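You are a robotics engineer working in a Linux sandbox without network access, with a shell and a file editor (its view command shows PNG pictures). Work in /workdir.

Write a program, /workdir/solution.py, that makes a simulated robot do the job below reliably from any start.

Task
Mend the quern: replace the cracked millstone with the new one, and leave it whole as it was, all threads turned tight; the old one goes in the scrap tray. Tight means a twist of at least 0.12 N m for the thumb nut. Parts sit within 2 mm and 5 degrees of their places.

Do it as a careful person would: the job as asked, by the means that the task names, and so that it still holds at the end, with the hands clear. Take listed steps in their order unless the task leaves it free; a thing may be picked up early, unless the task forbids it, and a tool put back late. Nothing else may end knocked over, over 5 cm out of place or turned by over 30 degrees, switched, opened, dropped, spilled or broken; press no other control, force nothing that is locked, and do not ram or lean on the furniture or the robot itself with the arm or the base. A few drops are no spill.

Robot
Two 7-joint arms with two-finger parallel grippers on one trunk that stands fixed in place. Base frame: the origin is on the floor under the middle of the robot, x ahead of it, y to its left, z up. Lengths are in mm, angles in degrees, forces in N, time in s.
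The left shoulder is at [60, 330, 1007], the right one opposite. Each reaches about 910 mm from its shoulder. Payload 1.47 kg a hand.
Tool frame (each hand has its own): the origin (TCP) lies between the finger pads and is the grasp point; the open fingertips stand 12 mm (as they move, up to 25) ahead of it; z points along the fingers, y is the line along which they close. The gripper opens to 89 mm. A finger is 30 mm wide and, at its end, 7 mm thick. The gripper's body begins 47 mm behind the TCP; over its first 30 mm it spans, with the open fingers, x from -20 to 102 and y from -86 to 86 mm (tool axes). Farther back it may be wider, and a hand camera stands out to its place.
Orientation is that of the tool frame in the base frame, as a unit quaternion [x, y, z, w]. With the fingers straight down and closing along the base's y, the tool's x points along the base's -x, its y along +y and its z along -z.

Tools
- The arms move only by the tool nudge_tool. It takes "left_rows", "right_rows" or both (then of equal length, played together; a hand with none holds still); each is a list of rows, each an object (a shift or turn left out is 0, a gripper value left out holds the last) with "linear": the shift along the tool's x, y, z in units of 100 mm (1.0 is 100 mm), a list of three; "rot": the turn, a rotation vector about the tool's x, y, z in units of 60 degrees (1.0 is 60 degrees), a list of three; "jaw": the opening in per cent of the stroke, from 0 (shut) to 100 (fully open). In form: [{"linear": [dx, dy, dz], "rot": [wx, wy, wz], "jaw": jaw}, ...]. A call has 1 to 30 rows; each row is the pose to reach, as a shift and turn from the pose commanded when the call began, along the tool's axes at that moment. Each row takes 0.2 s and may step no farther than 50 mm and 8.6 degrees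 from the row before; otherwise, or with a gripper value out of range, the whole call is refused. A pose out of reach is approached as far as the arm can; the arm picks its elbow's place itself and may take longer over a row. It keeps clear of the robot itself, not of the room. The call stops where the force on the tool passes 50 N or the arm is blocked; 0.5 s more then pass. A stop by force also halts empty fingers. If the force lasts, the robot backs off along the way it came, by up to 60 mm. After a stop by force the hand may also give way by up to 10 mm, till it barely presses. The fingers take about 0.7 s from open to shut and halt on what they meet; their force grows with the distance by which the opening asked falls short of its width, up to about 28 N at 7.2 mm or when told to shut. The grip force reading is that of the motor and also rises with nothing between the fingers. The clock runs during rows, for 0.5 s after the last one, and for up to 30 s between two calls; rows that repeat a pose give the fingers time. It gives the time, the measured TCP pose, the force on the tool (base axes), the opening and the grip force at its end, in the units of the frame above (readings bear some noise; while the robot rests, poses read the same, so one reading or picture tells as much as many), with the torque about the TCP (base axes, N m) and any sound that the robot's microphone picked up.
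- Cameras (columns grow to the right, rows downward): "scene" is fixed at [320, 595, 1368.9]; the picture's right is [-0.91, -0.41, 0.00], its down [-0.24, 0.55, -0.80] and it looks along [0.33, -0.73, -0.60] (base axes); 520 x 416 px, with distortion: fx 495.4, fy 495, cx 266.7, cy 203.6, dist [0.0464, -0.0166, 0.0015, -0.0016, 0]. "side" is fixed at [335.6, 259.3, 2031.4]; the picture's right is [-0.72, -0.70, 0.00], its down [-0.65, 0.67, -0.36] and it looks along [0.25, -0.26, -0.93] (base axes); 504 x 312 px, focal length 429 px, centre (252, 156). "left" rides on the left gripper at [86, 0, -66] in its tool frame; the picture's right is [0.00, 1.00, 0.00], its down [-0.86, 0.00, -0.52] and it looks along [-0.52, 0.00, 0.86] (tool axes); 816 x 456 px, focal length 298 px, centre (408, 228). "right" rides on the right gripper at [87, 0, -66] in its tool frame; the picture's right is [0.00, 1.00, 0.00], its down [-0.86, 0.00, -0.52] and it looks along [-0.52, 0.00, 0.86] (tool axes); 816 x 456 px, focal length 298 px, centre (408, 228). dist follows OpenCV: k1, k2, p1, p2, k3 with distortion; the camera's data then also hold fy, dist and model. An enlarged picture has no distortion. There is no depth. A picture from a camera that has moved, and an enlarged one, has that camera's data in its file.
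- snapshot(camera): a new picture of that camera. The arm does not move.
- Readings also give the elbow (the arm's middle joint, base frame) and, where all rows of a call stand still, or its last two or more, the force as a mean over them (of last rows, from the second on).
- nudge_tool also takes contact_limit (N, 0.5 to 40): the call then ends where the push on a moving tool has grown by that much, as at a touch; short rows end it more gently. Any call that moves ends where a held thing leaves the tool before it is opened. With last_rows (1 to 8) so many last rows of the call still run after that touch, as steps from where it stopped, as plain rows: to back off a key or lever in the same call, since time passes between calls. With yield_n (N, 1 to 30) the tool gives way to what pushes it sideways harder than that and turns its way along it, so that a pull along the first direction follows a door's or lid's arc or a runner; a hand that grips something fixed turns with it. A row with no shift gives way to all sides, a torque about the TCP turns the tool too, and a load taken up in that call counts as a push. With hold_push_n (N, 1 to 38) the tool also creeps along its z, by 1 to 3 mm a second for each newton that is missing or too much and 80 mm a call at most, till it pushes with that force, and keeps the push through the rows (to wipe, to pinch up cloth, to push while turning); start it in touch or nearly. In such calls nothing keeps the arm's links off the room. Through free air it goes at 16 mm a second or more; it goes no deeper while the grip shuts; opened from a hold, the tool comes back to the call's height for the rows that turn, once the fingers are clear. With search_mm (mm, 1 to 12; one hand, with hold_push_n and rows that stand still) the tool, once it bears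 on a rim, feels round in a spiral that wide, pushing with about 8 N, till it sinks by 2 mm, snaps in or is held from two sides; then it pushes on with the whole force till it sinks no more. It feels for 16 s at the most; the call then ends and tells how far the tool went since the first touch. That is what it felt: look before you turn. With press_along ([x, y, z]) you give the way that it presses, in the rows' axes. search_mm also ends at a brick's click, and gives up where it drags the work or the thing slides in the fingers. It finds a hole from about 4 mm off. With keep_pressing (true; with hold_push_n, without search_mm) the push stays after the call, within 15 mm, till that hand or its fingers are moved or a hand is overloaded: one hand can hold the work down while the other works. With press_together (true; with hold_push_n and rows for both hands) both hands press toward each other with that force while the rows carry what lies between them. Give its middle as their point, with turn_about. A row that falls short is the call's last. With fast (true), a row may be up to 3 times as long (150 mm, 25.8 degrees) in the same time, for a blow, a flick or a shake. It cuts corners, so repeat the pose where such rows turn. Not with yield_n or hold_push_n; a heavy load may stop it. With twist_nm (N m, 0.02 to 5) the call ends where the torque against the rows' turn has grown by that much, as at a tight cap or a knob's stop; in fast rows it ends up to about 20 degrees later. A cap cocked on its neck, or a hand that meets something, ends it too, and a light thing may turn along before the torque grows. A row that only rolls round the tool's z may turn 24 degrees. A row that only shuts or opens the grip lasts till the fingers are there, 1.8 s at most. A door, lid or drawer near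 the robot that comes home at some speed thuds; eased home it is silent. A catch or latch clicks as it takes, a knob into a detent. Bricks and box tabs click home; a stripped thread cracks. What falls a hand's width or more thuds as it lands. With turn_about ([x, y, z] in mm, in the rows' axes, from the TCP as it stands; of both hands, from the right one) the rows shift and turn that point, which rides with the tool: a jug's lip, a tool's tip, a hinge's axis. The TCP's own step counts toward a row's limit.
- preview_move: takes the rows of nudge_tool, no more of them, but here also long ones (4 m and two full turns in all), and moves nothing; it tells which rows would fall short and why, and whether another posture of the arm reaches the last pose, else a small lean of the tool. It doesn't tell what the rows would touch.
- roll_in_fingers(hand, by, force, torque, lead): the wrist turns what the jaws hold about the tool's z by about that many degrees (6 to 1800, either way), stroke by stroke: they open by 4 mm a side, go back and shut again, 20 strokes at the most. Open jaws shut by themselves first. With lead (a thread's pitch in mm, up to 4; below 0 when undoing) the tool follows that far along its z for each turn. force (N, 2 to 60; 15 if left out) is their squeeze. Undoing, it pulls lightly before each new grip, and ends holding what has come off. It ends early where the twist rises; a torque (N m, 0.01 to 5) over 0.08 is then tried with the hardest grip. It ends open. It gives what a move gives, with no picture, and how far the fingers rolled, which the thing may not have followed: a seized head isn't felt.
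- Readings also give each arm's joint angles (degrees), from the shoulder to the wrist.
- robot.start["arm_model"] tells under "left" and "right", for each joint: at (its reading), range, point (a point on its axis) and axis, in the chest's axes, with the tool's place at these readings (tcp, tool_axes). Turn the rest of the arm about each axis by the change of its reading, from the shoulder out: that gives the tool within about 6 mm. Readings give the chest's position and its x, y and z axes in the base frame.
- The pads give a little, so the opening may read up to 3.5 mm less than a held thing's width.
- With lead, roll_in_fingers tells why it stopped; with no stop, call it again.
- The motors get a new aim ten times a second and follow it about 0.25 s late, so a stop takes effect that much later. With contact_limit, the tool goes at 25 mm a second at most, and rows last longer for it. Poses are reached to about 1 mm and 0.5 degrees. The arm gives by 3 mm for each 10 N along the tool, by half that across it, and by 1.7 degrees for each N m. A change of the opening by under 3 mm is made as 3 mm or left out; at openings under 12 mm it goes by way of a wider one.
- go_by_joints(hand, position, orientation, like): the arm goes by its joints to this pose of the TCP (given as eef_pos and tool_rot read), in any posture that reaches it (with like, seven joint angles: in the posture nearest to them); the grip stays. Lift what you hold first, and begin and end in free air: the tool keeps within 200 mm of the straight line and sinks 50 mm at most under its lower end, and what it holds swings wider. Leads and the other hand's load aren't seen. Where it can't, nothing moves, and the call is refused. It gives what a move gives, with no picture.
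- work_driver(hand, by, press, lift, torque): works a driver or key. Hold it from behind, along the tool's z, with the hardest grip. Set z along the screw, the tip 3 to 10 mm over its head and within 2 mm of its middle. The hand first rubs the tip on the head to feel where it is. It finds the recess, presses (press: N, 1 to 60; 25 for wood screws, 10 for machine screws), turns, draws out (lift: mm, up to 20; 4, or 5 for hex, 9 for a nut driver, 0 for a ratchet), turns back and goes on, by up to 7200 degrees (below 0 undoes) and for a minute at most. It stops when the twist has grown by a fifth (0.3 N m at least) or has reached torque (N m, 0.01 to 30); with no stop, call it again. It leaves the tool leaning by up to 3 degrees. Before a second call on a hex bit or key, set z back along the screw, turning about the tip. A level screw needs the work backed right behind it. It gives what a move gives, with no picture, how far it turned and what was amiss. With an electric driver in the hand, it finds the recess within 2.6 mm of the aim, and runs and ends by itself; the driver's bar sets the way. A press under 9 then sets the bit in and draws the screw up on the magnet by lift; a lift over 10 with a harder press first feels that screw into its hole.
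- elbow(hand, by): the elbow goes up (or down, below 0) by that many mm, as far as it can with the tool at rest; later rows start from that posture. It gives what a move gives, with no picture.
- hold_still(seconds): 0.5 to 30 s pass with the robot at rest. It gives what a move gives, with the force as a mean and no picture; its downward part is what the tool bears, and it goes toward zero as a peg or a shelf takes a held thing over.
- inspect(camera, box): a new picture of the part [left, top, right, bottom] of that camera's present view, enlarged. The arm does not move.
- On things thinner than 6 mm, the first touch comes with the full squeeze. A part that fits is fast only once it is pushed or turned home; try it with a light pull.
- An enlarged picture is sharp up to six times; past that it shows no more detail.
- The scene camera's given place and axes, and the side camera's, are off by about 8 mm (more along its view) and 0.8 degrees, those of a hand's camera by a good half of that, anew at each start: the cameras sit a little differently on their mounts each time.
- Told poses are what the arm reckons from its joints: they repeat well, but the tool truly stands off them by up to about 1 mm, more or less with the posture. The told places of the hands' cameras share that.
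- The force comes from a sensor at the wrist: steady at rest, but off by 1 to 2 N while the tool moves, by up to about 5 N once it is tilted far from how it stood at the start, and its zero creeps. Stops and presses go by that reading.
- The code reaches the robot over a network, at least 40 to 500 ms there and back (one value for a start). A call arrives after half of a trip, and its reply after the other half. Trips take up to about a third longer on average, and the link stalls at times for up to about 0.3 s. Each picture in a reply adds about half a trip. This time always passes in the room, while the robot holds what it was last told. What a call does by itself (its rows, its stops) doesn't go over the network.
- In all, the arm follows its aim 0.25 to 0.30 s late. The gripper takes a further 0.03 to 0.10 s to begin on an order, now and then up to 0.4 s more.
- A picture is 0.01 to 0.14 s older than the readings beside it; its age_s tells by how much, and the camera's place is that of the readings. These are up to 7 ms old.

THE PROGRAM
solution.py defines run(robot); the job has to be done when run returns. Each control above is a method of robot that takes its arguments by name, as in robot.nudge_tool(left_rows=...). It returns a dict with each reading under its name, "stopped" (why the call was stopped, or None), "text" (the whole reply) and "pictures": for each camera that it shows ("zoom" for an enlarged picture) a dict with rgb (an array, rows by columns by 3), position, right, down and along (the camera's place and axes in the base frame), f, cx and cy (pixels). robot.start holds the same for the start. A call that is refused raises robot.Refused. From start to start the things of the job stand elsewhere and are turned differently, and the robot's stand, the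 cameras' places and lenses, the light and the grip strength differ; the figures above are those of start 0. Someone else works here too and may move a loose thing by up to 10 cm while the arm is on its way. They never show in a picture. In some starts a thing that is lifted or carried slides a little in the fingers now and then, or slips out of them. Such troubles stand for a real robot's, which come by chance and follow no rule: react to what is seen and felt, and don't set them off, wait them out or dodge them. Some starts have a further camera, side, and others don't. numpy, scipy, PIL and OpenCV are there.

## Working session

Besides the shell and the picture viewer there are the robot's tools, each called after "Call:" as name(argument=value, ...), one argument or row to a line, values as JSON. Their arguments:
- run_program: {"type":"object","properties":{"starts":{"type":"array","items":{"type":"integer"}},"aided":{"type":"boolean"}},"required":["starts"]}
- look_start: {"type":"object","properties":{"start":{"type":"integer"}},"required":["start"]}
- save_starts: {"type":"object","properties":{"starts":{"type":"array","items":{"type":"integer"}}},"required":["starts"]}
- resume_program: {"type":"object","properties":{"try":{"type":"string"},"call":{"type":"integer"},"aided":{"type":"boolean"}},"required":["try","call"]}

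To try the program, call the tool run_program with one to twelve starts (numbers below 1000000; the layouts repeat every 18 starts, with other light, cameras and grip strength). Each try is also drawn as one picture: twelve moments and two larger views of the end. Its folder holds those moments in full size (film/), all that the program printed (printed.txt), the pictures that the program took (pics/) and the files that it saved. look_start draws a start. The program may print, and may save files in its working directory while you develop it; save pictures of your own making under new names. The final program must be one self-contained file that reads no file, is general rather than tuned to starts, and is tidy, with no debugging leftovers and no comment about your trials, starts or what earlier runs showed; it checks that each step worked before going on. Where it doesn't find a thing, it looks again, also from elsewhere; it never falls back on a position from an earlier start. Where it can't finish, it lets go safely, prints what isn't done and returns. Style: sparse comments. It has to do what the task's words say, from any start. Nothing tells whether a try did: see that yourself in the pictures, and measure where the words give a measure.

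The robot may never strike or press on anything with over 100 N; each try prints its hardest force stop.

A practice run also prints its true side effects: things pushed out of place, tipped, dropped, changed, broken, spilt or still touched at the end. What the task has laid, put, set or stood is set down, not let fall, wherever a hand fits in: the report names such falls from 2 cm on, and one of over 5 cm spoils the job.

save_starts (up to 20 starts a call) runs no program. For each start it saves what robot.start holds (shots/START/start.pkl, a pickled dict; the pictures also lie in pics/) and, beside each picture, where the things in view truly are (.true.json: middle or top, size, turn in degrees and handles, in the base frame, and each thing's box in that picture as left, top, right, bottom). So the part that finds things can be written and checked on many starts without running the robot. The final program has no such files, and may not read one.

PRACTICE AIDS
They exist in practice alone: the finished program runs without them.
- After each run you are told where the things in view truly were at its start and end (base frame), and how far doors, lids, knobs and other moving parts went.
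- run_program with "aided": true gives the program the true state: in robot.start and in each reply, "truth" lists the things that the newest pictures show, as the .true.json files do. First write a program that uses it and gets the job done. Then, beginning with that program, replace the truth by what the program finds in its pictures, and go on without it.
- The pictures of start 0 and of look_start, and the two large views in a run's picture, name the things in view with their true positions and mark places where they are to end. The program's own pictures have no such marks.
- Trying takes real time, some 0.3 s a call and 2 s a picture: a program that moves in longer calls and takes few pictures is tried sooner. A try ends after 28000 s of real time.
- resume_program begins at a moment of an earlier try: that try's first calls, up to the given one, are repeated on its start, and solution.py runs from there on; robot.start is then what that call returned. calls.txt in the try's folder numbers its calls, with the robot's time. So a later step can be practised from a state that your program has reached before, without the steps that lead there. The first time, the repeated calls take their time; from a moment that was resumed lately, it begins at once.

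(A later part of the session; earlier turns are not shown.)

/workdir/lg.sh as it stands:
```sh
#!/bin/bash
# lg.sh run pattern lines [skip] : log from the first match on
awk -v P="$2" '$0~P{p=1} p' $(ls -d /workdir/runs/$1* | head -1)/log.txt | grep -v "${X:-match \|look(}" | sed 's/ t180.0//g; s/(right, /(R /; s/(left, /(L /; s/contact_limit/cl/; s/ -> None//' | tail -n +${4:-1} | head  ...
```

Call:
run_program(
  starts=[3,4,5,7,9,10,11,12],
  aided=true,
)

```text
start 3: the program ran to its end; ended at 1256 s after 391 calls; force stops 0; side effects: none; picture: runs/013_start3/film.png
truly, at the start (base frame, mm): spice quern middle [682.0, -50.0, 794.0], turned -94.0 degrees; new millstone middle [610.0, 122.0, 764.0], turned 74.0 degrees; quern crank middle [681.0, -72.0, 851.0], turned -94.0 degrees; thumb nut middle [682.0, -50.0, 851.0], turned -94.0 degrees; cracked millstone middle [682.0, -50.0, 822.0], turned -94.0 degrees; quern scrap top [645.0, -244.0, 744.0], turned -106.0 degrees; quern parts board middle [593.0, 183.0, 744.0], turned -107.0 degrees; scrap tray middle [645.0, -244.0, 753.0], turned -106.0 degrees; cherry jar middle [590.0, -440.0, 777.0], turned -103.0 degrees
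truly, at the end (base frame, mm): spice quern middle [682.0, -50.0, 794.0], turned -94.0 degrees; new millstone middle [683.0, -50.0, 822.0], turned 85.0 degrees; quern crank middle [681.0, -72.0, 851.0], turned -95.0 degrees; thumb nut middle [682.0, -50.0, 851.0], turned 146.0 degrees; cracked millstone middle [640.0, -281.0, 760.0], turned 70.0 degrees; quern scrap top [636.0, -279.0, 744.0], turned -101.0 degrees; cherry jar middle [590.0, -440.0, 777.0], turned -103.0 degrees; scrap tray middle [636.0, -279.0, 753.0], turned -101.0 degrees; quern parts board middle [594.0, 182.0, 744.0], turned -107.0 degrees
DROP thumb nut (579.9 -109.8 772.2 y6.6 t0.1)
Trying again: the thumb nut slipped out of the fingers.
Done: take off the thumb nut.
Done: take off the crank.
DROP cracked stone (670.8 -115.6 816.1 y-95.3 t0.9)
Trying again: the cracked stone slipped out of the fingers.
Done: put the cracked stone in the scrap tray.
DROP new stone (556.3 -4.4 772.5 y73.6 t0.4)
Trying again: the new stone slipped out of the fingers.
Done: fit the new stone.
DROP crank (585.4 -115.4 773.4 y-94.6 t0.0)
Trying again: the crank slipped out of the fingers.
Trying again: the crank slipped out of the fingers.
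Done: fit the crank.
UNDO [(-171.1, 0.0), (-170.8, -0.21), (-170.1, -0.22), (-169.7, -0.22), (-169.6, -0.21), (-168.7, -0.22), (-168.1, -0.21), (-167.9, -0.22), (-167.3, -0.21), (-166.4, -0.21), (-166.3, -0.2), (-165.5, -0.21), (-165.3, -0.21), (-164.7, -0.22)]
Done: screw the thumb nut tight.
Done: see that the cracked stone is still in the tray.

start 4: the program ran to its end; ended at 1092 s after 376 calls; force stops 0; side effects: none; picture: runs/013_start4/film.png
truly, at the start (base frame, mm): spice quern middle [581.0, -29.0, 794.0], turned -92.0 degrees; new millstone middle [609.0, 235.0, 764.0], turned 58.0 degrees; quern crank middle [580.0, -50.0, 851.0], turned -92.0 degrees; thumb nut middle [581.0, -29.0, 851.0], turned -92.0 degrees; cracked millstone middle [581.0, -29.0, 822.0], turned -92.0 degrees; quern scrap top [597.0, -218.0, 744.0], turned -87.0 degrees; quern parts board middle [608.0, 198.0, 744.0], turned -103.0 degrees; scrap tray middle [597.0, -218.0, 753.0], turned -87.0 degrees; cherry jar middle [540.0, -440.0, 777.0], turned -103.0 degrees
truly, at the end (base frame, mm): spice quern middle [580.0, -29.0, 794.0], turned -92.0 degrees; new millstone middle [580.0, -29.0, 822.0], turned 88.0 degrees; quern crank middle [580.0, -51.0, 851.0], turned -92.0 degrees; thumb nut middle [580.0, -29.0, 851.0], turned -21.0 degrees; cracked millstone middle [597.0, -217.0, 760.0], turned -93.0 degrees; quern scrap top [596.0, -218.0, 744.0], turned -87.0 degrees; cherry jar middle [540.0, -440.0, 777.0], turned -103.0 degrees; scrap tray middle [596.0, -218.0, 753.0], turned -87.0 degrees; quern parts board middle [608.0, 198.0, 744.0], turned -103.0 degrees
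DROP thumb nut (670.1 -110.2 774.0 y158.1 t0.3)
Trying again: the thumb nut slipped out of the fingers.
Done: take off the thumb nut.
DROP crank (554.3 -68.3 858.7 y-91.7 t0.6)
Trying again: the crank slipped out of the fingers.
Done: take off the crank.
Trying again: the cracked stone slipped out of the fingers.
Trying again: the right hand was stopped on its way.
DROP cracked stone (596.6 -214.4 786.4 y88.0 t0.9)
Trying again: the cracked stone slipped out of the fingers.
Done: put the cracked stone in the scrap tray.
Done: fit the new stone.
Trying again: the crank sits askew in the fingers.
Done: fit the crank.
DROP thumb nut (580.1 -25.2 861.5 y95.2 t0.4)
Trying again: the thumb nut slipped out of the fingers.
UNDO [(-180.2, -0.18), (-179.7, -0.21), (-179.1, -0.21), (-178.5, -0.21), (-178.5, -0.2), (-177.9, -0.2), (-177.3, -0.18), (-176.7, -0.19), (-176.1, -0.19), (-175.5, -0.19), (-175.5, -0.18), (-175.0, -0.18), (-174.2, -0.18), (-173.6, -0.17)]
Done: screw the thumb nut tight.
Done: see that the cracked stone is still in the tray.

start 5: the program ran to its end; ended at 1107 s after 343 calls; force stops 0; side effects: none; picture: runs/013_start5/film.png
truly, at the start (base frame, mm): spice quern middle [628.0, 3.0, 794.0], turned -87.0 degrees; new millstone middle [734.0, 315.0, 764.0], turned -58.0 degrees; quern crank middle [629.0, -18.0, 851.0], turned -87.0 degrees; thumb nut middle [628.0, 3.0, 851.0], turned -87.0 degrees; cracked millstone middle [628.0, 3.0, 822.0], turned -87.0 degrees; quern scrap top [638.0, -207.0, 744.0], turned -115.0 degrees; scrap tray middle [638.0, -207.0, 753.0], turned -115.0 degrees; cherry jar middle [590.0, -390.0, 777.0], turned -103.0 degrees; quern parts board middle [681.0, 230.0, 744.0], turned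 -88.0 degrees
truly, at the end (base frame, mm): spice quern middle [628.0, 4.0, 794.0], turned -87.0 degrees; new millstone middle [628.0, 4.0, 822.0], turned -85.0 degrees; quern crank middle [630.0, -17.0, 851.0], turned -84.0 degrees; thumb nut middle [628.0, 4.0, 851.0], turned 102.0 degrees; cracked millstone middle [643.0, -207.0, 760.0], turned -88.0 degrees; quern scrap top [641.0, -209.0, 744.0], turned -114.0 degrees; cherry jar middle [590.0, -390.0, 777.0], turned -103.0 degrees; scrap tray middle [641.0, -209.0, 753.0], turned -114.0 degrees; quern parts board middle [681.0, 230.0, 744.0], turned -88.0 degrees
Done: take off the thumb nut.
DROP crank (601.3 -34.9 858.4 y-86.2 t0.5)
Trying again: the crank slipped out of the fingers.
Trying again: the fingers missed the crank.
Done: take off the crank.
DROP cracked stone (638.0 -189.4 784.4 y-86.9 t0.7)
Trying again: the cracked stone slipped out of the fingers.
Done: put the cracked stone in the scrap tray.
Trying again: no hand can get at the new stone.
Done: fit the new stone.
Done: fit the crank.
UNDO [(-166.1, -0.16), (-165.9, -0.2), (-165.2, -0.18), (-164.4, -0.15), (-164.3, -0.18), (-163.6, -0.18), (-163.2, -0.18), (-162.5, -0.15), (-162.3, -0.15), (-161.6, -0.15), (-161.2, -0.15), (-160.7, -0.14), (-160.0, -0.14), (-159.7, -0.15)]
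Done: screw the thumb nut tight.
Done: see that the cracked stone is still in the tray.

start 7: the program ran to its end; ended at 1194 s after 411 calls; force stops 0; side effects: none; picture: runs/013_start7/film.png
truly, at the start (base frame, mm): spice quern middle [510.0, 20.0, 794.0], turned -78.0 degrees; new millstone middle [523.0, 305.0, 764.0], turned -82.0 degrees; quern crank middle [514.0, -2.0, 851.0], turned -78.0 degrees; thumb nut middle [510.0, 20.0, 851.0], turned -78.0 degrees; cracked millstone middle [510.0, 20.0, 822.0], turned -78.0 degrees; quern scrap top [556.0, -176.0, 744.0], turned -101.0 degrees; quern parts board middle [518.0, 251.0, 744.0], turned -71.0 degrees; scrap tray middle [556.0, -176.0, 753.0], turned -101.0 degrees; cherry jar middle [490.0, -390.0, 777.0], turned -103.0 degrees
truly, at the end (base frame, mm): spice quern middle [510.0, 20.0, 794.0], turned -78.0 degrees; new millstone middle [509.0, 20.0, 822.0], turned 101.0 degrees; quern crank middle [513.0, -2.0, 851.0], turned -78.0 degrees; thumb nut middle [510.0, 20.0, 851.0], turned -120.0 degrees; cracked millstone middle [560.0, -180.0, 760.0], turned -170.0 degrees; quern scrap top [560.0, -181.0, 744.0], turned -100.0 degrees; cherry jar middle [490.0, -390.0, 777.0], turned -103.0 degrees; quern parts board middle [518.0, 251.0, 744.0], turned -72.0 degrees; scrap tray middle [560.0, -181.0, 753.0], turned -100.0 degrees
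DROP thumb nut (559.8 -22.3 874.1 y-56.7 t0.3)
Trying again: the thumb nut slipped out of the fingers.
DROP thumb nut (445.9 -231.9 796.9 y129.6 t95.9)
Trying again: the thumb nut slipped out of the fingers.
Done: take off the thumb nut.
Done: take off the crank.
DROP cracked stone (509.9 3.7 859.2 y-78.3 t0.2)
Trying again: the cracked stone slipped out of the fingers.
Trying again: the cracked stone slipped out of the fingers.
Done: put the cracked stone in the scrap tray.
DROP new stone (524.2 37.5 859.1 y-94.0 t0.1)
Trying again: the new stone slipped out of the fingers.
Trying again: the new stone wasn't down on its seat.
Done: fit the new stone.
Trying again: the crank isn't where it was.
Done: fit the crank.
UNDO [(-157.4, -0.17), (-156.8, -0.2), (-156.2, -0.2), (-155.6, -0.19), (-155.6, -0.19), (-155.0, -0.19), (-154.3, -0.18), (-153.8, -0.17), (-153.1, -0.16), (-153.1, -0.16), (-152.5, -0.17), (-151.8, -0.16), (-151.0, -0.15), (-151.0, -0.15)]
Done: screw the thumb nut tight.
Done: see that the cracked stone is still in the tray.

start 9: the program ran to its end; ended at 893 s after 322 calls; force stops 0; side effects: none; picture: runs/013_start9/film.png
truly, at the start (base frame, mm): spice quern middle [514.0, -41.0, 794.0], turned -97.0 degrees; new millstone middle [662.0, 156.0, 764.0], turned 162.0 degrees; quern crank middle [512.0, -63.0, 851.0], turned -97.0 degrees; thumb nut middle [514.0, -41.0, 851.0], turned -97.0 degrees; cracked millstone middle [514.0, -41.0, 822.0], turned -97.0 degrees; quern scrap top [534.0, -221.0, 744.0], turned -67.0 degrees; scrap tray middle [534.0, -221.0, 753.0], turned -67.0 degrees; cherry jar middle [490.0, -440.0, 777.0], turned -103.0 degrees; quern parts board middle [606.0, 195.0, 744.0], turned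 -88.0 degrees
truly, at the end (base frame, mm): spice quern middle [514.0, -41.0, 794.0], turned -97.0 degrees; new millstone middle [515.0, -41.0, 822.0], turned 83.0 degrees; quern crank middle [512.0, -62.0, 851.0], turned -97.0 degrees; thumb nut middle [537.0, -169.0, 756.0], turned 121.0 degrees; cracked millstone middle [536.0, -221.0, 760.0], turned -98.0 degrees; quern scrap top [534.0, -221.0, 744.0], turned -67.0 degrees; cherry jar middle [490.0, -440.0, 777.0], turned -103.0 degrees; scrap tray middle [534.0, -221.0, 753.0], turned -67.0 degrees; quern parts board middle [606.0, 195.0, 744.0], turned -88.0 degrees
Done: take off the thumb nut.
DROP crank (459.2 105.1 754.1 y-97.4 t0.3)
Trying again: the crank slipped out of the fingers.
Done: take off the crank.
DROP cracked stone (538.3 -220.3 758.9 y-97.5 t0.7)
Done: put the cracked stone in the scrap tray.
DROP new stone (598.0 70.7 772.8 y126.6 t0.1)
Trying again: the new stone slipped out of the fingers.
Done: fit the new stone.
Done: fit the crank.
DROP thumb nut (543.8 -65.7 874.1 y167.2 t0.2)
Trying again: the thumb nut slipped out of the fingers.
Trying again: no hand can get at the thumb nut.
DROP thumb nut (489.6 -201.5 789.8 y-138.3 t69.7)
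Trying again: the thumb nut slipped out of the fingers.
Trying again: no hand can get at the thumb nut.
Trying again: no hand can get at the thumb nut.
Trying again: no hand can get at the thumb nut.
Trying again: no hand can get at the thumb nut.
Trying again: no hand can get at the thumb nut.
Trying again: no hand can get at the thumb nut.
Trying again: no hand can get at the thumb nut.
Stopped: too many things went wrong. Not done: screw the thumb nut tight; see that the cracked stone is still in the tray.

start 10: the program ran to its end; ended at 1007 s after 314 calls; force stops 0; side effects: none; picture: runs/013_start10/film.png
truly, at the start (base frame, mm): spice quern middle [558.0, -100.0, 794.0], turned -76.0 degrees; new millstone middle [578.0, 52.0, 764.0], turned -176.0 degrees; quern crank middle [564.0, -122.0, 851.0], turned -76.0 degrees; thumb nut middle [558.0, -100.0, 851.0], turned -76.0 degrees; cracked millstone middle [558.0, -100.0, 822.0], turned -76.0 degrees; quern scrap top [610.0, -303.0, 744.0], turned -86.0 degrees; scrap tray middle [610.0, -303.0, 753.0], turned -86.0 degrees; cherry jar middle [490.0, -490.0, 777.0], turned -103.0 degrees; quern parts board middle [613.0, 125.0, 744.0], turned -74.0 degrees
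truly, at the end (base frame, mm): spice quern middle [558.0, -100.0, 794.0], turned -75.0 degrees; new millstone middle [558.0, -100.0, 822.0], turned 107.0 degrees; quern crank middle [565.0, -120.0, 851.0], turned -72.0 degrees; thumb nut middle [558.0, -100.0, 851.0], turned -5.0 degrees; cracked millstone middle [611.0, -304.0, 760.0], turned -175.0 degrees; quern scrap top [611.0, -304.0, 744.0], turned -85.0 degrees; cherry jar middle [490.0, -490.0, 777.0], turned -103.0 degrees; scrap tray middle [611.0, -304.0, 753.0], turned -85.0 degrees; quern parts board middle [611.0, 122.0, 744.0], turned -75.0 degrees
DROP thumb nut (519.6 -157.4 833.7 y-59.1 t0.4)
Trying again: the thumb nut slipped out of the fingers.
DROP thumb nut (475.6 -253.1 787.0 y15.6 t90.0)
Trying again: the thumb nut slipped out of the fingers.
Done: take off the thumb nut.
DROP crank (504.5 -254.1 773.3 y-75.5 t0.7)
Trying again: the crank slipped out of the fingers.
Done: take off the crank.
DROP cracked stone (599.0 -253.2 785.5 y-75.9 t0.7)
Trying again: the cracked stone slipped out of the fingers.
Done: put the cracked stone in the scrap tray.
DROP new stone (575.5 24.0 773.9 y-10.6 t0.6)
Trying again: the new stone slipped out of the fingers.
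Done: fit the new stone.
Done: fit the crank.
UNDO [(-170.0, -0.2), (-169.4, -0.25), (-169.0, -0.26), (-168.4, -0.23), (-168.3, -0.25), (-167.6, -0.25), (-166.9, -0.25), (-166.6, -0.25), (-166.0, -0.24), (-165.6, -0.23), (-164.9, -0.23), (-164.7, -0.23), (-164.0, -0.22), (-163.4, -0.22)]
Done: screw the thumb nut tight.
Done: see that the cracked stone is still in the tray.

start 11: the program ran to its end; ended at 1019 s after 403 calls; force stops 0; side effects: none; picture: runs/013_start11/film.png
truly, at the start (base frame, mm): spice quern middle [512.0, -32.0, 794.0], turned -80.0 degrees; new millstone middle [542.0, 192.0, 764.0], turned -130.0 degrees; quern crank middle [516.0, -53.0, 851.0], turned -80.0 degrees; thumb nut middle [512.0, -32.0, 851.0], turned -80.0 degrees; cracked millstone middle [512.0, -32.0, 822.0], turned -80.0 degrees; quern scrap top [591.0, -251.0, 744.0], turned -94.0 degrees; cherry jar middle [490.0, -440.0, 777.0], turned -103.0 degrees; scrap tray middle [591.0, -251.0, 753.0], turned -94.0 degrees; quern parts board middle [597.0, 189.0, 744.0], turned -95.0 degrees
truly, at the end (base frame, mm): spice quern middle [512.0, -32.0, 794.0], turned -80.0 degrees; new millstone middle [512.0, -32.0, 822.0], turned -80.0 degrees; quern crank middle [614.0, -126.0, 761.0], turned -80.0 degrees; thumb nut middle [564.0, -139.0, 752.0], turned 6.0 degrees; cracked millstone middle [592.0, -247.0, 760.0], turned -79.0 degrees; quern scrap top [591.0, -251.0, 744.0], turned -94.0 degrees; cherry jar middle [490.0, -440.0, 777.0], turned -103.0 degrees; scrap tray middle [591.0, -251.0, 753.0], turned -94.0 degrees; quern parts board middle [597.0, 189.0, 744.0], turned -95.0 degrees
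Done: take off the thumb nut.
Done: take off the crank.
Done: put the cracked stone in the scrap tray.
Done: fit the new stone.
Done: fit the crank.
DROP thumb nut (545.2 -68.5 881.9 y166.2 t0.1)
Trying again: the thumb nut slipped out of the fingers.
DROP thumb nut (494.4 -108.5 845.2 y62.9 t120.9)
Trying again: the thumb nut slipped out of the fingers.
Trying again: the right arm fell short.
Trying again: the right arm fell short.
Trying again: the right arm fell short.
Trying again: the right arm fell short.
Trying again: the right arm fell short.
Trying again: the right arm fell short.
Trying again: the right arm fell short.
Trying again: the right arm fell short.
Stopped: too many things went wrong. Not done: screw the thumb nut tight; see that the cracked stone is still in the tray.
The right hand isn't clear: the right arm fell short.

start 12: the program ran to its end; ended at 905 s after 283 calls; force stops 0; side effects: none; picture: runs/013_start12/film.png
truly, at the start (base frame, mm): spice quern middle [542.0, 20.0, 794.0], turned -73.0 degrees; new millstone middle [668.0, 305.0, 764.0], turned -78.0 degrees; quern crank middle [548.0, -1.0, 851.0], turned -73.0 degrees; thumb nut middle [542.0, 20.0, 851.0], turned -73.0 degrees; cracked millstone middle [542.0, 20.0, 822.0], turned -73.0 degrees; quern scrap top [652.0, -199.0, 744.0], turned -93.0 degrees; cherry jar middle [540.0, -390.0, 777.0], turned -103.0 degrees; scrap tray middle [652.0, -199.0, 753.0], turned -93.0 degrees; quern parts board middle [598.0, 235.0, 744.0], turned -102.0 degrees
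truly, at the end (base frame, mm): spice quern middle [542.0, 20.0, 794.0], turned -73.0 degrees; new millstone middle [542.0, 19.0, 822.0], turned -73.0 degrees; quern crank middle [548.0, -1.0, 851.0], turned -73.0 degrees; thumb nut middle [542.0, 20.0, 851.0], turned -170.0 degrees; cracked millstone middle [651.0, -195.0, 760.0], turned -74.0 degrees; quern scrap top [652.0, -199.0, 744.0], turned -93.0 degrees; cherry jar middle [540.0, -390.0, 777.0], turned -103.0 degrees; quern parts board middle [599.0, 235.0, 744.0], turned -102.0 degrees; scrap tray middle [652.0, -199.0, 753.0], turned -93.0 degrees
DROP thumb nut (578.2 -59.1 873.5 y-75.2 t0.1)
Trying again: the thumb nut slipped out of the fingers.
Done: take off the thumb nut.
Done: take off the crank.
DROP cracked stone (651.2 -193.5 757.7 y-74.3 t0.4)
Done: put the cracked stone in the scrap tray.
DROP new stone (648.6 259.3 772.7 y-77.2 t0.2)
Trying again: the new stone slipped out of the fingers.
Done: fit the new stone.
Done: fit the crank.
DROP thumb nut (640.4 -50.0 754.3 y33.1 t0.4)
Trying again: the thumb nut slipped out of the fingers.
Trying again: the right hand was stopped on its way.
UNDO [(-179.2, 0.02), (-179.1, -0.16), (-178.5, -0.19), (-177.9, -0.18), (-177.3, -0.19), (-176.7, -0.17), (-176.1, -0.17), (-176.1, -0.16), (-175.3, -0.14), (-174.5, -0.14), (-174.5, -0.13), (-173.8, -0.13), (-173.1, -0.13), (-172.8, -0.15)]
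Done: screw the thumb nut tight.
Done: see that the cracked stone is still in the tray.
```

```bash
cd /workdir; sed -i 's#\$(ls -d /workdir/runs/\$1\* | head -1)#$(ls -d /workdir/runs/$1 /workdir/runs/$1* 2>/dev/null | head -1)#' lg.sh; grep -n "OutOfReach" -B14 runs/013_start11/log.txt | grep -v "match\|look(" | sed 's/\[\[shape.*->/->/; s/ t180.0//g' | cut -c1-200 | head -44
```

```text
700- 806.1 #254        set_jaws(right, 42.10) -> None at (566.2 -139.8 773.6 y-115.4 t179.9) w41.9 F[0, 0, 1] j[44, 70, -57, 107] 
701- 806.1 #254     pick(right, crank, True, <lambda>)
702- 806.1 #254      approach(right, crank, True, <lambda>)
703- 806.1 #255           preview_move right hand would fall short: row 2, 3 (row 2: joint 6 at its end (1 is at the shoulder); short by 28.0 mm and 12.0 degrees; another posture of the arm reaches th
704- 806.1 #256           preview_move right hand would fall short: row 1, 2 (row 1: the arm is stretched; short by 26.0 mm and 7.0 degrees; another posture of the arm reaches the last pose)
705- 806.1 #257           preview_move right hand would fall short: row 3, 4 (row 3: the arm is stretched; short by 28.0 mm and 16.0 degrees; another posture of the arm reaches the last pose)
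706- 806.1 #258           preview_move right hand would fall short: row 4, 5, 6, 7 (row 4: joint 6, 7 at its end (1 is at the shoulder); short by 13.0 mm and 20.0 degrees; another posture of the arm r
707- 806.1 #259           preview_move right hand would fall short: row 3, 4, 5, 6, 7 (row 3: joint 7 at its end (1 is at the shoulder); short by 3.0 mm and 7.0 degrees; another posture of the arm rea
708- 806.1 #260           preview_move right hand would fall short: row 4, 5, 6, 7, 8 (row 4: joint 6, 7 at its end (1 is at the shoulder); short by 12.0 mm and 23.0 degrees; another posture of the ar
709- 806.1 #260       plan_grasp(right, crank, True, <lambda>) -> None  
710- 806.1 #260      pick -> False 
711- 806.1 #260     pick(left, crank, True, None)
712- 806.1 #260      approach(left, crank, True, None)
713- 812.4 #261            nudge_tool right hand out of reach, approached as far as the arm can: row 16 (row 16: joint 6 at its end (1 is at the shoulder); short by 5.0 mm and 1.0 degrees)
714: 812.4 #261         !! OutOfReach the right arm fell short 
--
758- 834.1 #274        set_jaws(right, 40.80) -> None at (565.8 -139.8 773.5 y-99.8) w41.2 F[0, 0, 1] j[34, 62, -31, 104] 
759- 834.1 #274     pick(right, crank, True, <lambda>)
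760- 834.1 #274      approach(right, crank, True, <lambda>)
761- 834.1 #275           preview_move right hand would fall short: row 1, 2 (row 1: the arm is stretched; short by 31.0 mm and 8.0 degrees; another posture of the arm reaches the last pose)
762- 834.1 #276           preview_move right hand would fall short: row 1, 2 (row 1: the arm is stretched; short by 29.0 mm and 2.0 degrees; another posture of the arm reaches the last pose)
763- 834.1 #277           preview_move right hand would fall short: row 2, 3 (row 2: the arm is stretched; short by 32.0 mm and 15.0 degrees; another posture of the arm reaches the last pose)
764- 834.1 #278           preview_move right hand would fall short: row 4, 5, 6, 7 (row 4: joint 6, 7 at its end (1 is at the shoulder); short by 11.0 mm and 17.0 degrees; another posture of the arm r
765- 834.1 #279           preview_move right hand would fall short: row 4, 5, 6, 7, 8 (row 4: joint 6, 7 at its end (1 is at the shoulder); short by 6.0 mm and 11.0 degrees; another posture of the arm
766- 834.1 #280           preview_move right hand would fall short: row 4, 5, 6, 7, 8 (row 4: joint 6, 7 at its end (1 is at the shoulder); short by 9.0 mm and 17.0 degrees; another posture of the arm
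767- 834.1 #280       plan_grasp(right, crank, True, <lambda>) -> None  
768- 834.1 #280      pick -> False 
769- 834.1 #280     pick(left, crank, True, None)
770- 834.1 #280      approach(left, crank, True, None)
771- 840.6 #281            nudge_tool right hand out of reach, approached as far as the arm can: row 17 (row 17: joint 5, 6 at its end (1 is at the shoulder); short by 34.0 mm and 3.0 degrees)
772: 840.6 #281         !! OutOfReach the right arm fell short 
--
816- 862.7 #294        set_jaws(right, 41.20) -> None at (564.6 -140.0 773.8 y-100.1 t179.9) w41.2 F[0, 0, 1] j[34, 62, -32, 104] 
817- 862.7 #294     pick(right, crank, True, <lambda>)
818- 862.7 #294      approach(right, crank, True, <lambda>)
819- 862.7 #295           preview_move right hand would fall short: row 1, 2 (row 1: the arm is stretched; short by 30.0 mm and 8.0 degrees; another posture of the arm reaches the last pose)
820- 862.7 #296           preview_move right hand would fall short: row 1, 2 (row 1: the arm is stretched; short by 30.0 mm and 2.0 degrees; another posture of the arm reaches the last pose)
821- 862.7 #297           preview_move right hand would fall short: row 2, 3 (row 2: the arm is stretched; short by 31.0 mm and 14.0 degrees; another posture of the arm reaches the last pose)
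822- 862.7 #298           preview_move right hand would fall short: row 4, 5, 6, 7 (row 4: joint 6, 7 at its end (1 is at the shoulder); short by 11.0 mm and 16.0 degrees; another posture of the arm r
823- 862.7 #299           preview_move right hand would fall short: row 4, 5, 6, 7, 8 (row 4: joint 6, 7 at its end (1 is at the shoulder); short by 6.0 mm and 11.0 degrees; another posture of the arm
824- 862.7 #300           preview_move right hand would fall short: row 4, 5, 6, 7, 8 (row 4: joint 6, 7 at its end (1 is at the shoulder); short by 9.0 mm and 17.0 degrees; another posture of the arm
825- 862.7 #300       plan_grasp(right, crank, True, <lambda>) -> None  
826- 862.7 #300      pick -> False 
827- 862.7 #300     pick(left, crank, True, None)
```

```bash
cd /workdir; for s in 4 12; do grep -n "Blocked" -B9 runs/013_start$s/log.txt | grep -v "match\|look(" | sed 's/\[\[shape.*->/->/; s/ t180.0//g' | cut -c1-220 | head -12; echo; done; grep -n "missed" -B14 runs/013_start5/log.txt | grep -v "match\|look(" | sed 's/\[\[shape.*->/->/; s/ t180.0//g' | cut -c1-200;  grep "recognise.*nut\|DROP thumb" runs/013_start9/log.txt | sed 's/\[\[shape.*->/->/' | cut -c1-170 | head -6
```

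```text
292- 446.5 #116   pick -> True 
293- 446.5 #117 plan_rest(right, [[596.6, -215.1, 745.6]], 0, -122.00) -> [[596.6, -215.1, 745.6], -122.00]  
294- 446.5 #117 travel(right, (597.1 -215.4 811.0 y-122.0))
295- 448.8 #118     stop: stopped in row 8 (right hand): the held thing left the tool; the commanded pose is now the measured one
296- 450.4 #119   !! Again the cracked stone slipped out of the fingers 
297- 450.4 #119 find(cracked stone)
298- 450.4 #119  survey(0)
299- 450.4 #119   travel(right, (420.3 -255.8 1051.6 y-10.0 t170.0), 88.70)
300- 451.5 #120       stop: stopped in row 3 (right hand): the held thing left the tool; the commanded pose is now the measured one
301: 451.5 #120     !! Blocked the right hand was stopped on its way 

564- 615.7 #197     travel(right, (642.0 -54.1 787.8 y108.4 t165.1))
565- 618.0 #198      move(right, [(577.3 -66.9 803.8 y108.3 t165.0)], 5, None, contact_limit=12) -> False at (577.5 -67.1 804.3 y108.4 t165.1) w26.9 F[0, -1, -1] j[21, 32, 2, 80] 
566- 620.3 #199      move(right, [(642.0 -54.1 787.8 y108.4 t165.1) of 7], 19, None) -> False at (642.6 -54.1 787.9 y108.4 t165.0) w26.9 F[-1, 0, -2] j[20, 46, 1, 82] 
567- 620.3 #199      DROP thumb nut (640.4 -50.0 754.3 y33.1 t0.4)
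568- 622.5 #201       !! Again the thumb nut slipped out of the fingers 
569- 622.5 #201 find(thumb nut)
570- 622.5 #201  survey(0)
571- 622.5 #201   travel(right, (390.0 -208.8 1050.2 y-10.0 t170.0), 88.70)
572- 623.7 #202       stop: stopped in row 3 (right hand): the held thing left the tool; the commanded pose is now the measured one
573: 623.7 #202     !! Blocked the right hand was stopped on its way 

361- 529.7 #133   approach(right, crank, False, None)
362- 529.7 #134    plan_grasp(right, crank, False, None) -> [(525.6 -132.8 766.8 y-140.8), 17]  
363- 529.7 #134    travel(right, (525.6 -132.8 806.8 y-140.8), 31)
364- 562.4 #135     move(right, [(525.6 -132.8 806.8 y-140.8) of 6], 37, 31) -> False at (525.2 -133.0 806.3 y-140.7 t179.7) w31.6 F[0, 0, 1] j[51, 58, -54, 132] 
366- 562.4 #136    confirm(view38, crank)
368- 562.4 #136     confirm -> None (532.2 -189.8 756.7 y38.6 t90.1) T[@562 [507.0, -183.0, 753.0] foot 730.0 y130.0 t90]
369- 563.7 #137    move(right, [(525.8 -133.0 806.7 y-140.8)], 30.00, 31) -> False at (525.3 -133.0 806.6 y-140.6 t179.7) w31.6 F[0, 0, 1] j[51, 58, -54, 132] 
370- 567.3 #138     move(right, [(525.8 -133.0 766.8 y-140.8)], 3, None, contact_limit=5) -> False at (525.9 -133.2 766.5 y-141.1 t179.9) w31.6 F[1, 0, 1] j[50, 61, -52, 131] 
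371- 567.3 #138    feel(right, (525.8 -133.0 766.8 y-140.8), 5, step=3) -> 0.00 at (525.9 -133.2 766.5 y-141.1 t179.9) w31.6 F[1, 0, 1] j[50, 61, -52, 131] 
372- 567.3 #138    approach -> 17 
373- 568.3 #139   set_jaws(right, 0) -> None at (525.9 -133.2 766.5 y-141.1 t179.9) w0.0 F[1, 0, 1] j[50, 61, -52, 131] 
374- 569.6 #140   set_jaws(right, 31) -> None at (525.9 -133.2 766.5 y-141.1 t179.9) w30.8 F[1, 0, 1] j[50, 61, -52, 131] 
375: 569.6 #140   !! Again the fingers missed the crank 
 555.7 #189    DROP thumb nut (543.8 -65.7 874.1 y167.2 t0.2)
 577.7 #202   recognise([view51, view52], thumb nut, [720.0, -96.0, 755.3], -> [(719.3 -82.4 754.5 y-89.4 t89.6), 0.69]  cpu 6.2
 607.3 #213   recognise([view56, view57], thumb nut, [720.0, -96.0, 745.3], -> [(719.2 -82.2 755.5 y-89.2 t89.6), 0.69]  cpu 5.9
 651.8 #231     recognise([view60, view61], thumb nut, [430.3, -249.3, 756.5], -> [(439.3 -239.6 753.6 y-139.8 t89.8), 0.68]  cpu 6.2
 672.1 #240      DROP thumb nut (489.6 -201.5 789.8 y-138.3 t69.7)
 698.0 #253   recognise([view66, view67], thumb nut, [540.0, -172.0, 761.3], -> [(538.1 -169.2 767.7 y-148.4 t178.8), 0.83]  cpu 6.1
```

```bash
cd /workdir; grep -n "wasn't down" -B75 runs/013_start7/log.txt | grep "confirm \|measure_grip \|feel\|press\|release\|recognise\|line_up(" | sed 's/\[\[shape.*->/->/; s/ t180.0//g; s/-> None//' | cut -c1-185; echo; grep -n "askew" -B22 runs/013_start4/log.txt | grep "match\|confirm \|measure_grip \|set_jaws" | cut -c1-185; echo; grep "recognise.*\(crank\|new stone\)" runs/013_start5/log.txt | sed 's/\[\[shape.*->/->/' | cut -c1-170
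```

```text
707- 795.5 #269     measure_grip  grip (-0.8 0.3 -24.6 y165.1 t0.3) sure True part (507.9 19.9 861.4 y101.9 t0.5) T[@796 [509.0, 20.0, 876.0] foot 860.0 y102.0 t0]
710- 795.5 #269     confirm  (509.0 20.1 739.9 y-78.2 t0.0) T[@796 [510.0, 20.0, 794.0] foot 740.0 y-78.0 t0]
717- 803.4 #272   feel(right, (509.3 19.3 828.5 y-63.2 t179.7), 5, step=2) -> 11.76 at (510.0 19.8 840.3 y-63.2 t179.9) w55.9 F[-1, 1, -2] j[-96, -43, 123, -104] 
719- 806.1 #273   press(right, [row of 3], 9, search_mm=3) -> stopped in row 3 (right hand): it sank and bears again, or is held fro at (509.6 20.0 831.6 y-63.3 t179.7) w55.9 F[-1, 0, 0
720- 806.1 #273   release(right)
729- 810.8 #277    confirm  (509.0 20.3 739.9 y-78.2 t0.0) T[@811 [510.0, 20.0, 794.0] foot 740.0 y-78.0 t0]
732- 810.8 #277    confirm  (509.0 20.3 807.8 y101.6 t0.3) T[@811 [510.0, 19.0, 822.0] foot 806.0 y102.0 t0]
744- 824.0 #282      confirm  (508.6 19.8 739.9 y-78.2 t0.0) T[@824 [510.0, 20.0, 794.0] foot 740.0 y-78.0 t0]
747- 824.0 #282      confirm  (508.6 19.8 806.5 y101.5 t0.6) T[@824 [510.0, 19.0, 822.0] foot 806.0 y102.0 t0]
750- 829.2 #284     feel(right, (508.6 19.7 831.7 y-63.4), 5, step=3) -> 0.00 at (509.8 19.9 832.0 y-63.5 t179.7) w72.9 F[0, 0, 0] j[15, 30, 26, -68] 
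770- 840.0 #289      measure_grip  grip (-0.3 0.3 -26.5 y165.4 t0.7) sure True part (430.2 -244.5 754.2 y101.9 t0.0) T[@840 [431.0, -245.0, 770.0] foot 753.0 y102.0 t1]
775- 844.5 #291     feel(right, (430.7 -244.2 756.5 y-63.5 t179.4), 2.50) -> 10.36 at (431.0 -244.2 766.9 y-63.5 t179.4) w55.9 F[-1, 0, -2] j[-8, 8, 20, -98] 
776- 844.5 #291     release(right)

537- 623.9 #202     set_jaws(right, 0) -> None at (492.3 -79.4 767.0 y176.8 t179.7) w29.6 F[0, 0, 0] j[58, 27, -28, 18] 
545- 629.9 #205     match [view58] (578.4 -26.1 860.4 y-88.6 t3.7) 0.23
546- 629.9 #205     match [view58] (572.8 -20.1 851.1 y-85.7 t14.3) 0.29
547- 629.9 #205     match [view58] (575.4 -23.7 855.2 y-89.4 t9.4) 0.26
548- 629.9 #205     match [view58] (583.1 -29.5 849.2 y-91.4 t1.8) 0.22
549- 629.9 #205     match [view58] (585.8 -32.3 869.7 y-90.3 t9.1) 0.23
550- 629.9 #205     match [view58] (578.8 -24.1 848.7 y-88.6 t21.1) 0.21
551- 629.9 #205     match [view58] (572.8 -20.1 851.1 y-85.7 t14.3) 0.29
552- 629.9 #205     measure_grip -> None grip (-3.7 -2.0 -25.4 y135.7 t0.3) sure False part (579.1 -24.8 861.5 y-91.0 t0.3) T[@630 [586.0, -52.0, 878.0] foot 852.0 y-77.0 t6]
554- 629.9 #205     match [view58] (579.3 -26.6 741.5 y-91.7 t0.1) 0.68
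555- 629.9 #205     confirm -> None (579.3 -26.6 741.6 y-91.7 t0.0) T[@630 [580.0, -29.0, 794.0] foot 740.0 y-92.0 t0]

 121.4 #46    recognise([view18, view19], new stone, [735.0, 315.0, 771.3], -> [(735.1 314.3 748.8 y121.8 t0.4), 0.75]  cpu 3.0
 407.6 #97    recognise([view28, view29], crank, [518.8, -71.5, 759.3], -> [(515.8 -76.1 758.1 y159.0 t124.4), 0.67]  cpu 50.2
 471.2 #115    recognise([view32, view33], crank, [532.0, -174.5, 767.3], -> [(526.4 -180.8 757.4 y90.1 t90.4), 0.70]  cpu 48.2
 529.7 #133    recognise([view36, view37], crank, [536.7, -188.1, 760.8], -> [(532.0 -189.6 756.7 y38.6 t90.1), 0.51]  cpu 51.3
 588.1 #151   recognise([view42, view43], crank, [535.0, -188.5, 759.3], -> [(538.2 -184.5 757.2 y-139.2 t90.0), 0.70]  cpu 51.9
 651.9 #169    recognise([view46, view47], crank, [545.9, -62.6, 749.0], -> [(568.8 -63.5 740.5 y-177.5 t0.2), 0.71]  cpu 3.6
 750.5 #222   recognise([view61, view62], new stone, [735.0, 315.0, 771.3], -> [(735.1 314.4 748.7 y121.8 t0.2), 0.76]  cpu 3.0
```

```bash
cd /workdir && ls && wc -l src/*.py devsrc/*.py && cat build.sh && cat src/f_hand.py
```

```text
__pycache__
body.py
build.sh
dev.py
devsrc
dims.pkl
ed.py
fake.py
ff.sh
ffall.sh
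lg.sh
lib0.py
lib1.py
montage.py
pics
runs
shots
solution.py
src
start0
sv.py
t_c.py
t_cal.py
t_chart.py
t_col.py
t_col2.py
t_dims.py
t_dims2.py
t_dims3.py
t_dims4.py
t_find.py
t_grip.py
t_hand.py
t_ik.py
t_old.py
t_ortho.py
t_rec.py
t_show.py
t_tray.py
v
   98 src/a_geom.py
  107 src/b_shapes.py
  100 src/c_parts.py
  237 src/d_fit.py
  120 src/e_table.py
  165 src/f_hand.py
  277 src/g_scene.py
  189 src/h_handle.py
  228 src/i_job.py
  128 devsrc/debug.py
   30 devsrc/drops.py
 1679 total
#!/bin/bash
# build.sh [extra dev files]
cd /workdir; cat src/*.py "$@" > solution.py; python3 -m py_compile solution.py && wc -l solution.py
# ---------------------------------------------------------------- one arm with its hand and camera

class Hand:
    OPEN = 88.7
    MID_YAW = 140    # the last joint turns about 175 degrees to either side of this

    def __init__(self, robot, side):
        self.robot, self.side, self.sign = robot, side, 1 if side == "left" else -1
        self.shoulder = np.add(robot.start["chest position"], robot.start["arm_model"][side]["point"][0])
        self.read(robot.start)
        self.aim = self.pose
        picture = robot.start["pictures"][side]
        self.f, self.picture_size = picture["f"], np.array(picture["rgb"].shape[1::-1])
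        self.camera, self.mount = inverse(self.pose) @ camera_pose(picture), np.eye(4)
        self.table_tint = np.zeros(3)
        self.part, self.grip, self.width, self.sure = None, None, 0.0, False
        self.fell_short = False

    def read(self, reply):
        self.pose = shift(*reply[self.side + "_eef_pos"])
        self.pose[:3, :3] = Rotation.from_quat(reply[self.side + "_tool_rot"]).as_matrix()
        self.opening = reply[self.side + "_gripper_width"]
        self.joints = reply[self.side + "_joint angles"]
        wrist = self.sign * (self.MID_YAW + self.joints[6])
        self.yaw = wrist + wrap(yaw_of(self.pose) - wrist)

    def act(self, control, **arguments):
        """Runs a control and makes sure that what was held still is; returns why it stopped."""
        reply = control(**arguments)
        self.read(reply)
        stop, self.fell_short = reply["stopped"] or "", "out of reach" in reply["text"]
        if self.part and "left the tool" in stop:
            self.read(self.robot.hold_still(seconds=1.0))
        if self.part and self.opening < self.width - 9:
            part, self.part, self.aim = self.part, None, self.pose
            part.last_seen = self.pose[:3, 3]
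            raise Again(f"the {part.name} slipped out of the fingers")
        return stop

    def nudge(self, rows, **options):
        return self.act(self.robot.nudge_tool, **{self.side + "_rows": rows}, **options)

    def unwound(self, yaw, last=None):
        """The yaw as the wrist's last joint has to reach it."""
        near = self.yaw if last is None else last
        near = near if abs(wrap(yaw - near)) < 12 else self.sign * self.MID_YAW
        return near + wrap(yaw - near)

    def strain(self, yaw, easy=125):
        yaw = self.unwound(yaw)
        return max(abs(yaw - self.sign * self.MID_YAW) - easy, 0) / 3 + abs(yaw - self.yaw) / 90

    def awkward(self, point):
        """Above -10, the arm is near its full stretch at this point."""
        return max(self.overreach(pointing_down(*point, 0)), -10)

    def twisted(self):
        """Whether the shoulder is wound away from the arm's plane, toward the end of its range."""
        x, y = (self.pose[:3, 3] - self.shoulder)[:2]
        return abs(self.joints[0] - np.degrees(np.arctan2(-self.sign * y, x))) > 55

    def untwist(self):
        orientation = Rotation.from_matrix(self.aim[:3, :3]).as_quat().tolist()
        with suppress(self.robot.Refused):
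            self.act(self.robot.go_by_joints, hand=self.side, position=self.aim[:3, 3].tolist(),
                     orientation=orientation, like=[-18, 14, 0, 92, 0, 74, -120])
        self.aim = self.pose

    def overreach(self, pose):
        gap = pose[:3, 3] - 247 * pose[:3, 2] - self.shoulder
        return np.hypot(*gap[:2]) - 70 - np.sqrt(max(635 ** 2 - gap[2] ** 2, 0))

    def pulled_in(self, pose, limit=-15.0):
        return shift(*unit((self.shoulder - pose[:3, 3])[:2]) * max(self.overreach(pose) - limit, 0)) @ pose

    def route(self, poses, step, swing=8.0):
        """Steps through the poses, turning the way round that the wrist allows."""
        def state(pose, last):
            yaw = self.unwound(yaw_of(pose), last)
            return np.r_[pose[:3, 3], yaw, rotation_vector(turn(z=-yaw) @ pose @ turn(y=180))]

        states = [state(self.aim, self.yaw)]
        for pose in poses:
            change = state(pose, states[-1][3]) - states[-1]
            angle = abs(change[3]) + 1.6 * np.linalg.norm(change[4:])
            count = int(max(np.linalg.norm(change[:3]) / step, angle / swing)) + 1
            states += [states[-1] + change * (k + 1) / count for k in range(count)]
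        return [standing(*s[:4]) @ turn(*s[4:]) @ turn(y=180) for s in states[1:]]

    def rows(self, poses):
        rows, last = [], np.zeros(3)
        for pose in poses:
            change = inverse(self.aim) @ pose
            rot = rotation_vector(change)
            last = min(rot, rot - 360 * unit(rot), key=lambda option: np.linalg.norm(option - last))
            rows.append({"linear": (change[:3, 3] / 100).tolist(), "rot": (last / 60).tolist()})
        return rows

    def reaches(self, pose):
        rows = self.rows(self.route([raised(pose, 60), pose], 100, 25))
        return "fall short" not in self.robot.preview_move(**{self.side + "_rows": rows[-30:]})["text"]

    def move(self, poses, step=30.0, opening=None, **options):
        """Goes through the poses; returns whether a touch ended the move."""
        route, second_go = self.route(poses, step), False
        while route:
            count = 30 if max(angle_between(self.aim, pose) for pose in route[:30]) < 150 else 18
            leg, route = route[:count], route[count:]
            rows = self.rows(leg + leg[-1:] * (not route and len(leg) < 30))
            if opening is not None:
                rows = [dict(row, jaw=min(100 * opening / self.OPEN, 100)) for row in rows]
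            stop = self.nudge(rows, **options)
            goal, error = leg[-1], inverse(leg[-1]) @ self.pose
            if "as much as was asked" in stop:
                way = unit(goal[:3, 3] - self.aim[:3, 3])
                self.aim = shift(*way * (way @ (self.pose - goal)[:3, 3])) @ goal
                return True
            if not stop and np.linalg.norm(error[:3, 3]) < 2.5 and angle_between(goal, self.pose) < 2:
                # Each move lands a little off at random, so the readings only trim the reckoned aim.
                self.aim = goal @ shift(*error[:3, 3] / 4) @ turn(*rotation_vector(error) / 4)
                continue
            self.aim, self.sure = self.pose, self.sure and not (stop or self.fell_short)
            if stop:
                raise Blocked(f"the {self.side} hand was stopped on its way")
            if self.fell_short:
                raise OutOfReach(f"the {self.side} arm fell short")
            if not second_go:
                route, second_go = self.route([goal], step) + route, True
        return False

    def feel(self, goal, force, step=1.5):
        """Goes gently to the goal; returns how far before it something was in the way."""
        for _ in range(4):
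            before = self.pose[2, 3]
            if not self.move([goal], step, contact_limit=force):
                return 0.0
            if abs(before - self.pose[2, 3]) < 1.5:
                break
        return abs(self.pose[2, 3] - goal[2, 3])

    def press(self, rows, force, **options):
        stop = self.nudge(rows, hold_push_n=force, **options)
        self.aim = self.pose
        return stop

    def set_jaws(self, opening):
        self.nudge([{"jaw": min(100 * opening / self.OPEN, 100)}])

    def roll(self, by, **options):
        stop = self.act(self.robot.roll_in_fingers, hand=self.side, by=by, force=30,
                        lead=float(np.sign(by)) * THREAD_PITCH, **options)
        self.aim = self.pose
        return stop

    def look(self, point=None, radius=0.0):
        """A picture, enlarged to this radius about the point if there is one."""
        if point is None:
            return View(self.robot.snapshot(camera=self.side)["pictures"][self.side], self)
        local, size = apply(inverse(self.pose @ self.camera @ self.mount), point), self.picture_size
        half = np.clip(self.f * radius / max(local[2], 1) / size[1], 0.09, 0.5) * size
        centre = np.clip(size / 2 + self.f * local[:2] / max(local[2], 1), half, size - half)
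        box = np.r_[centre - half, centre + half].tolist()
        return View(self.robot.inspect(camera=self.side, box=box)["pictures"]["zoom"], self)
```

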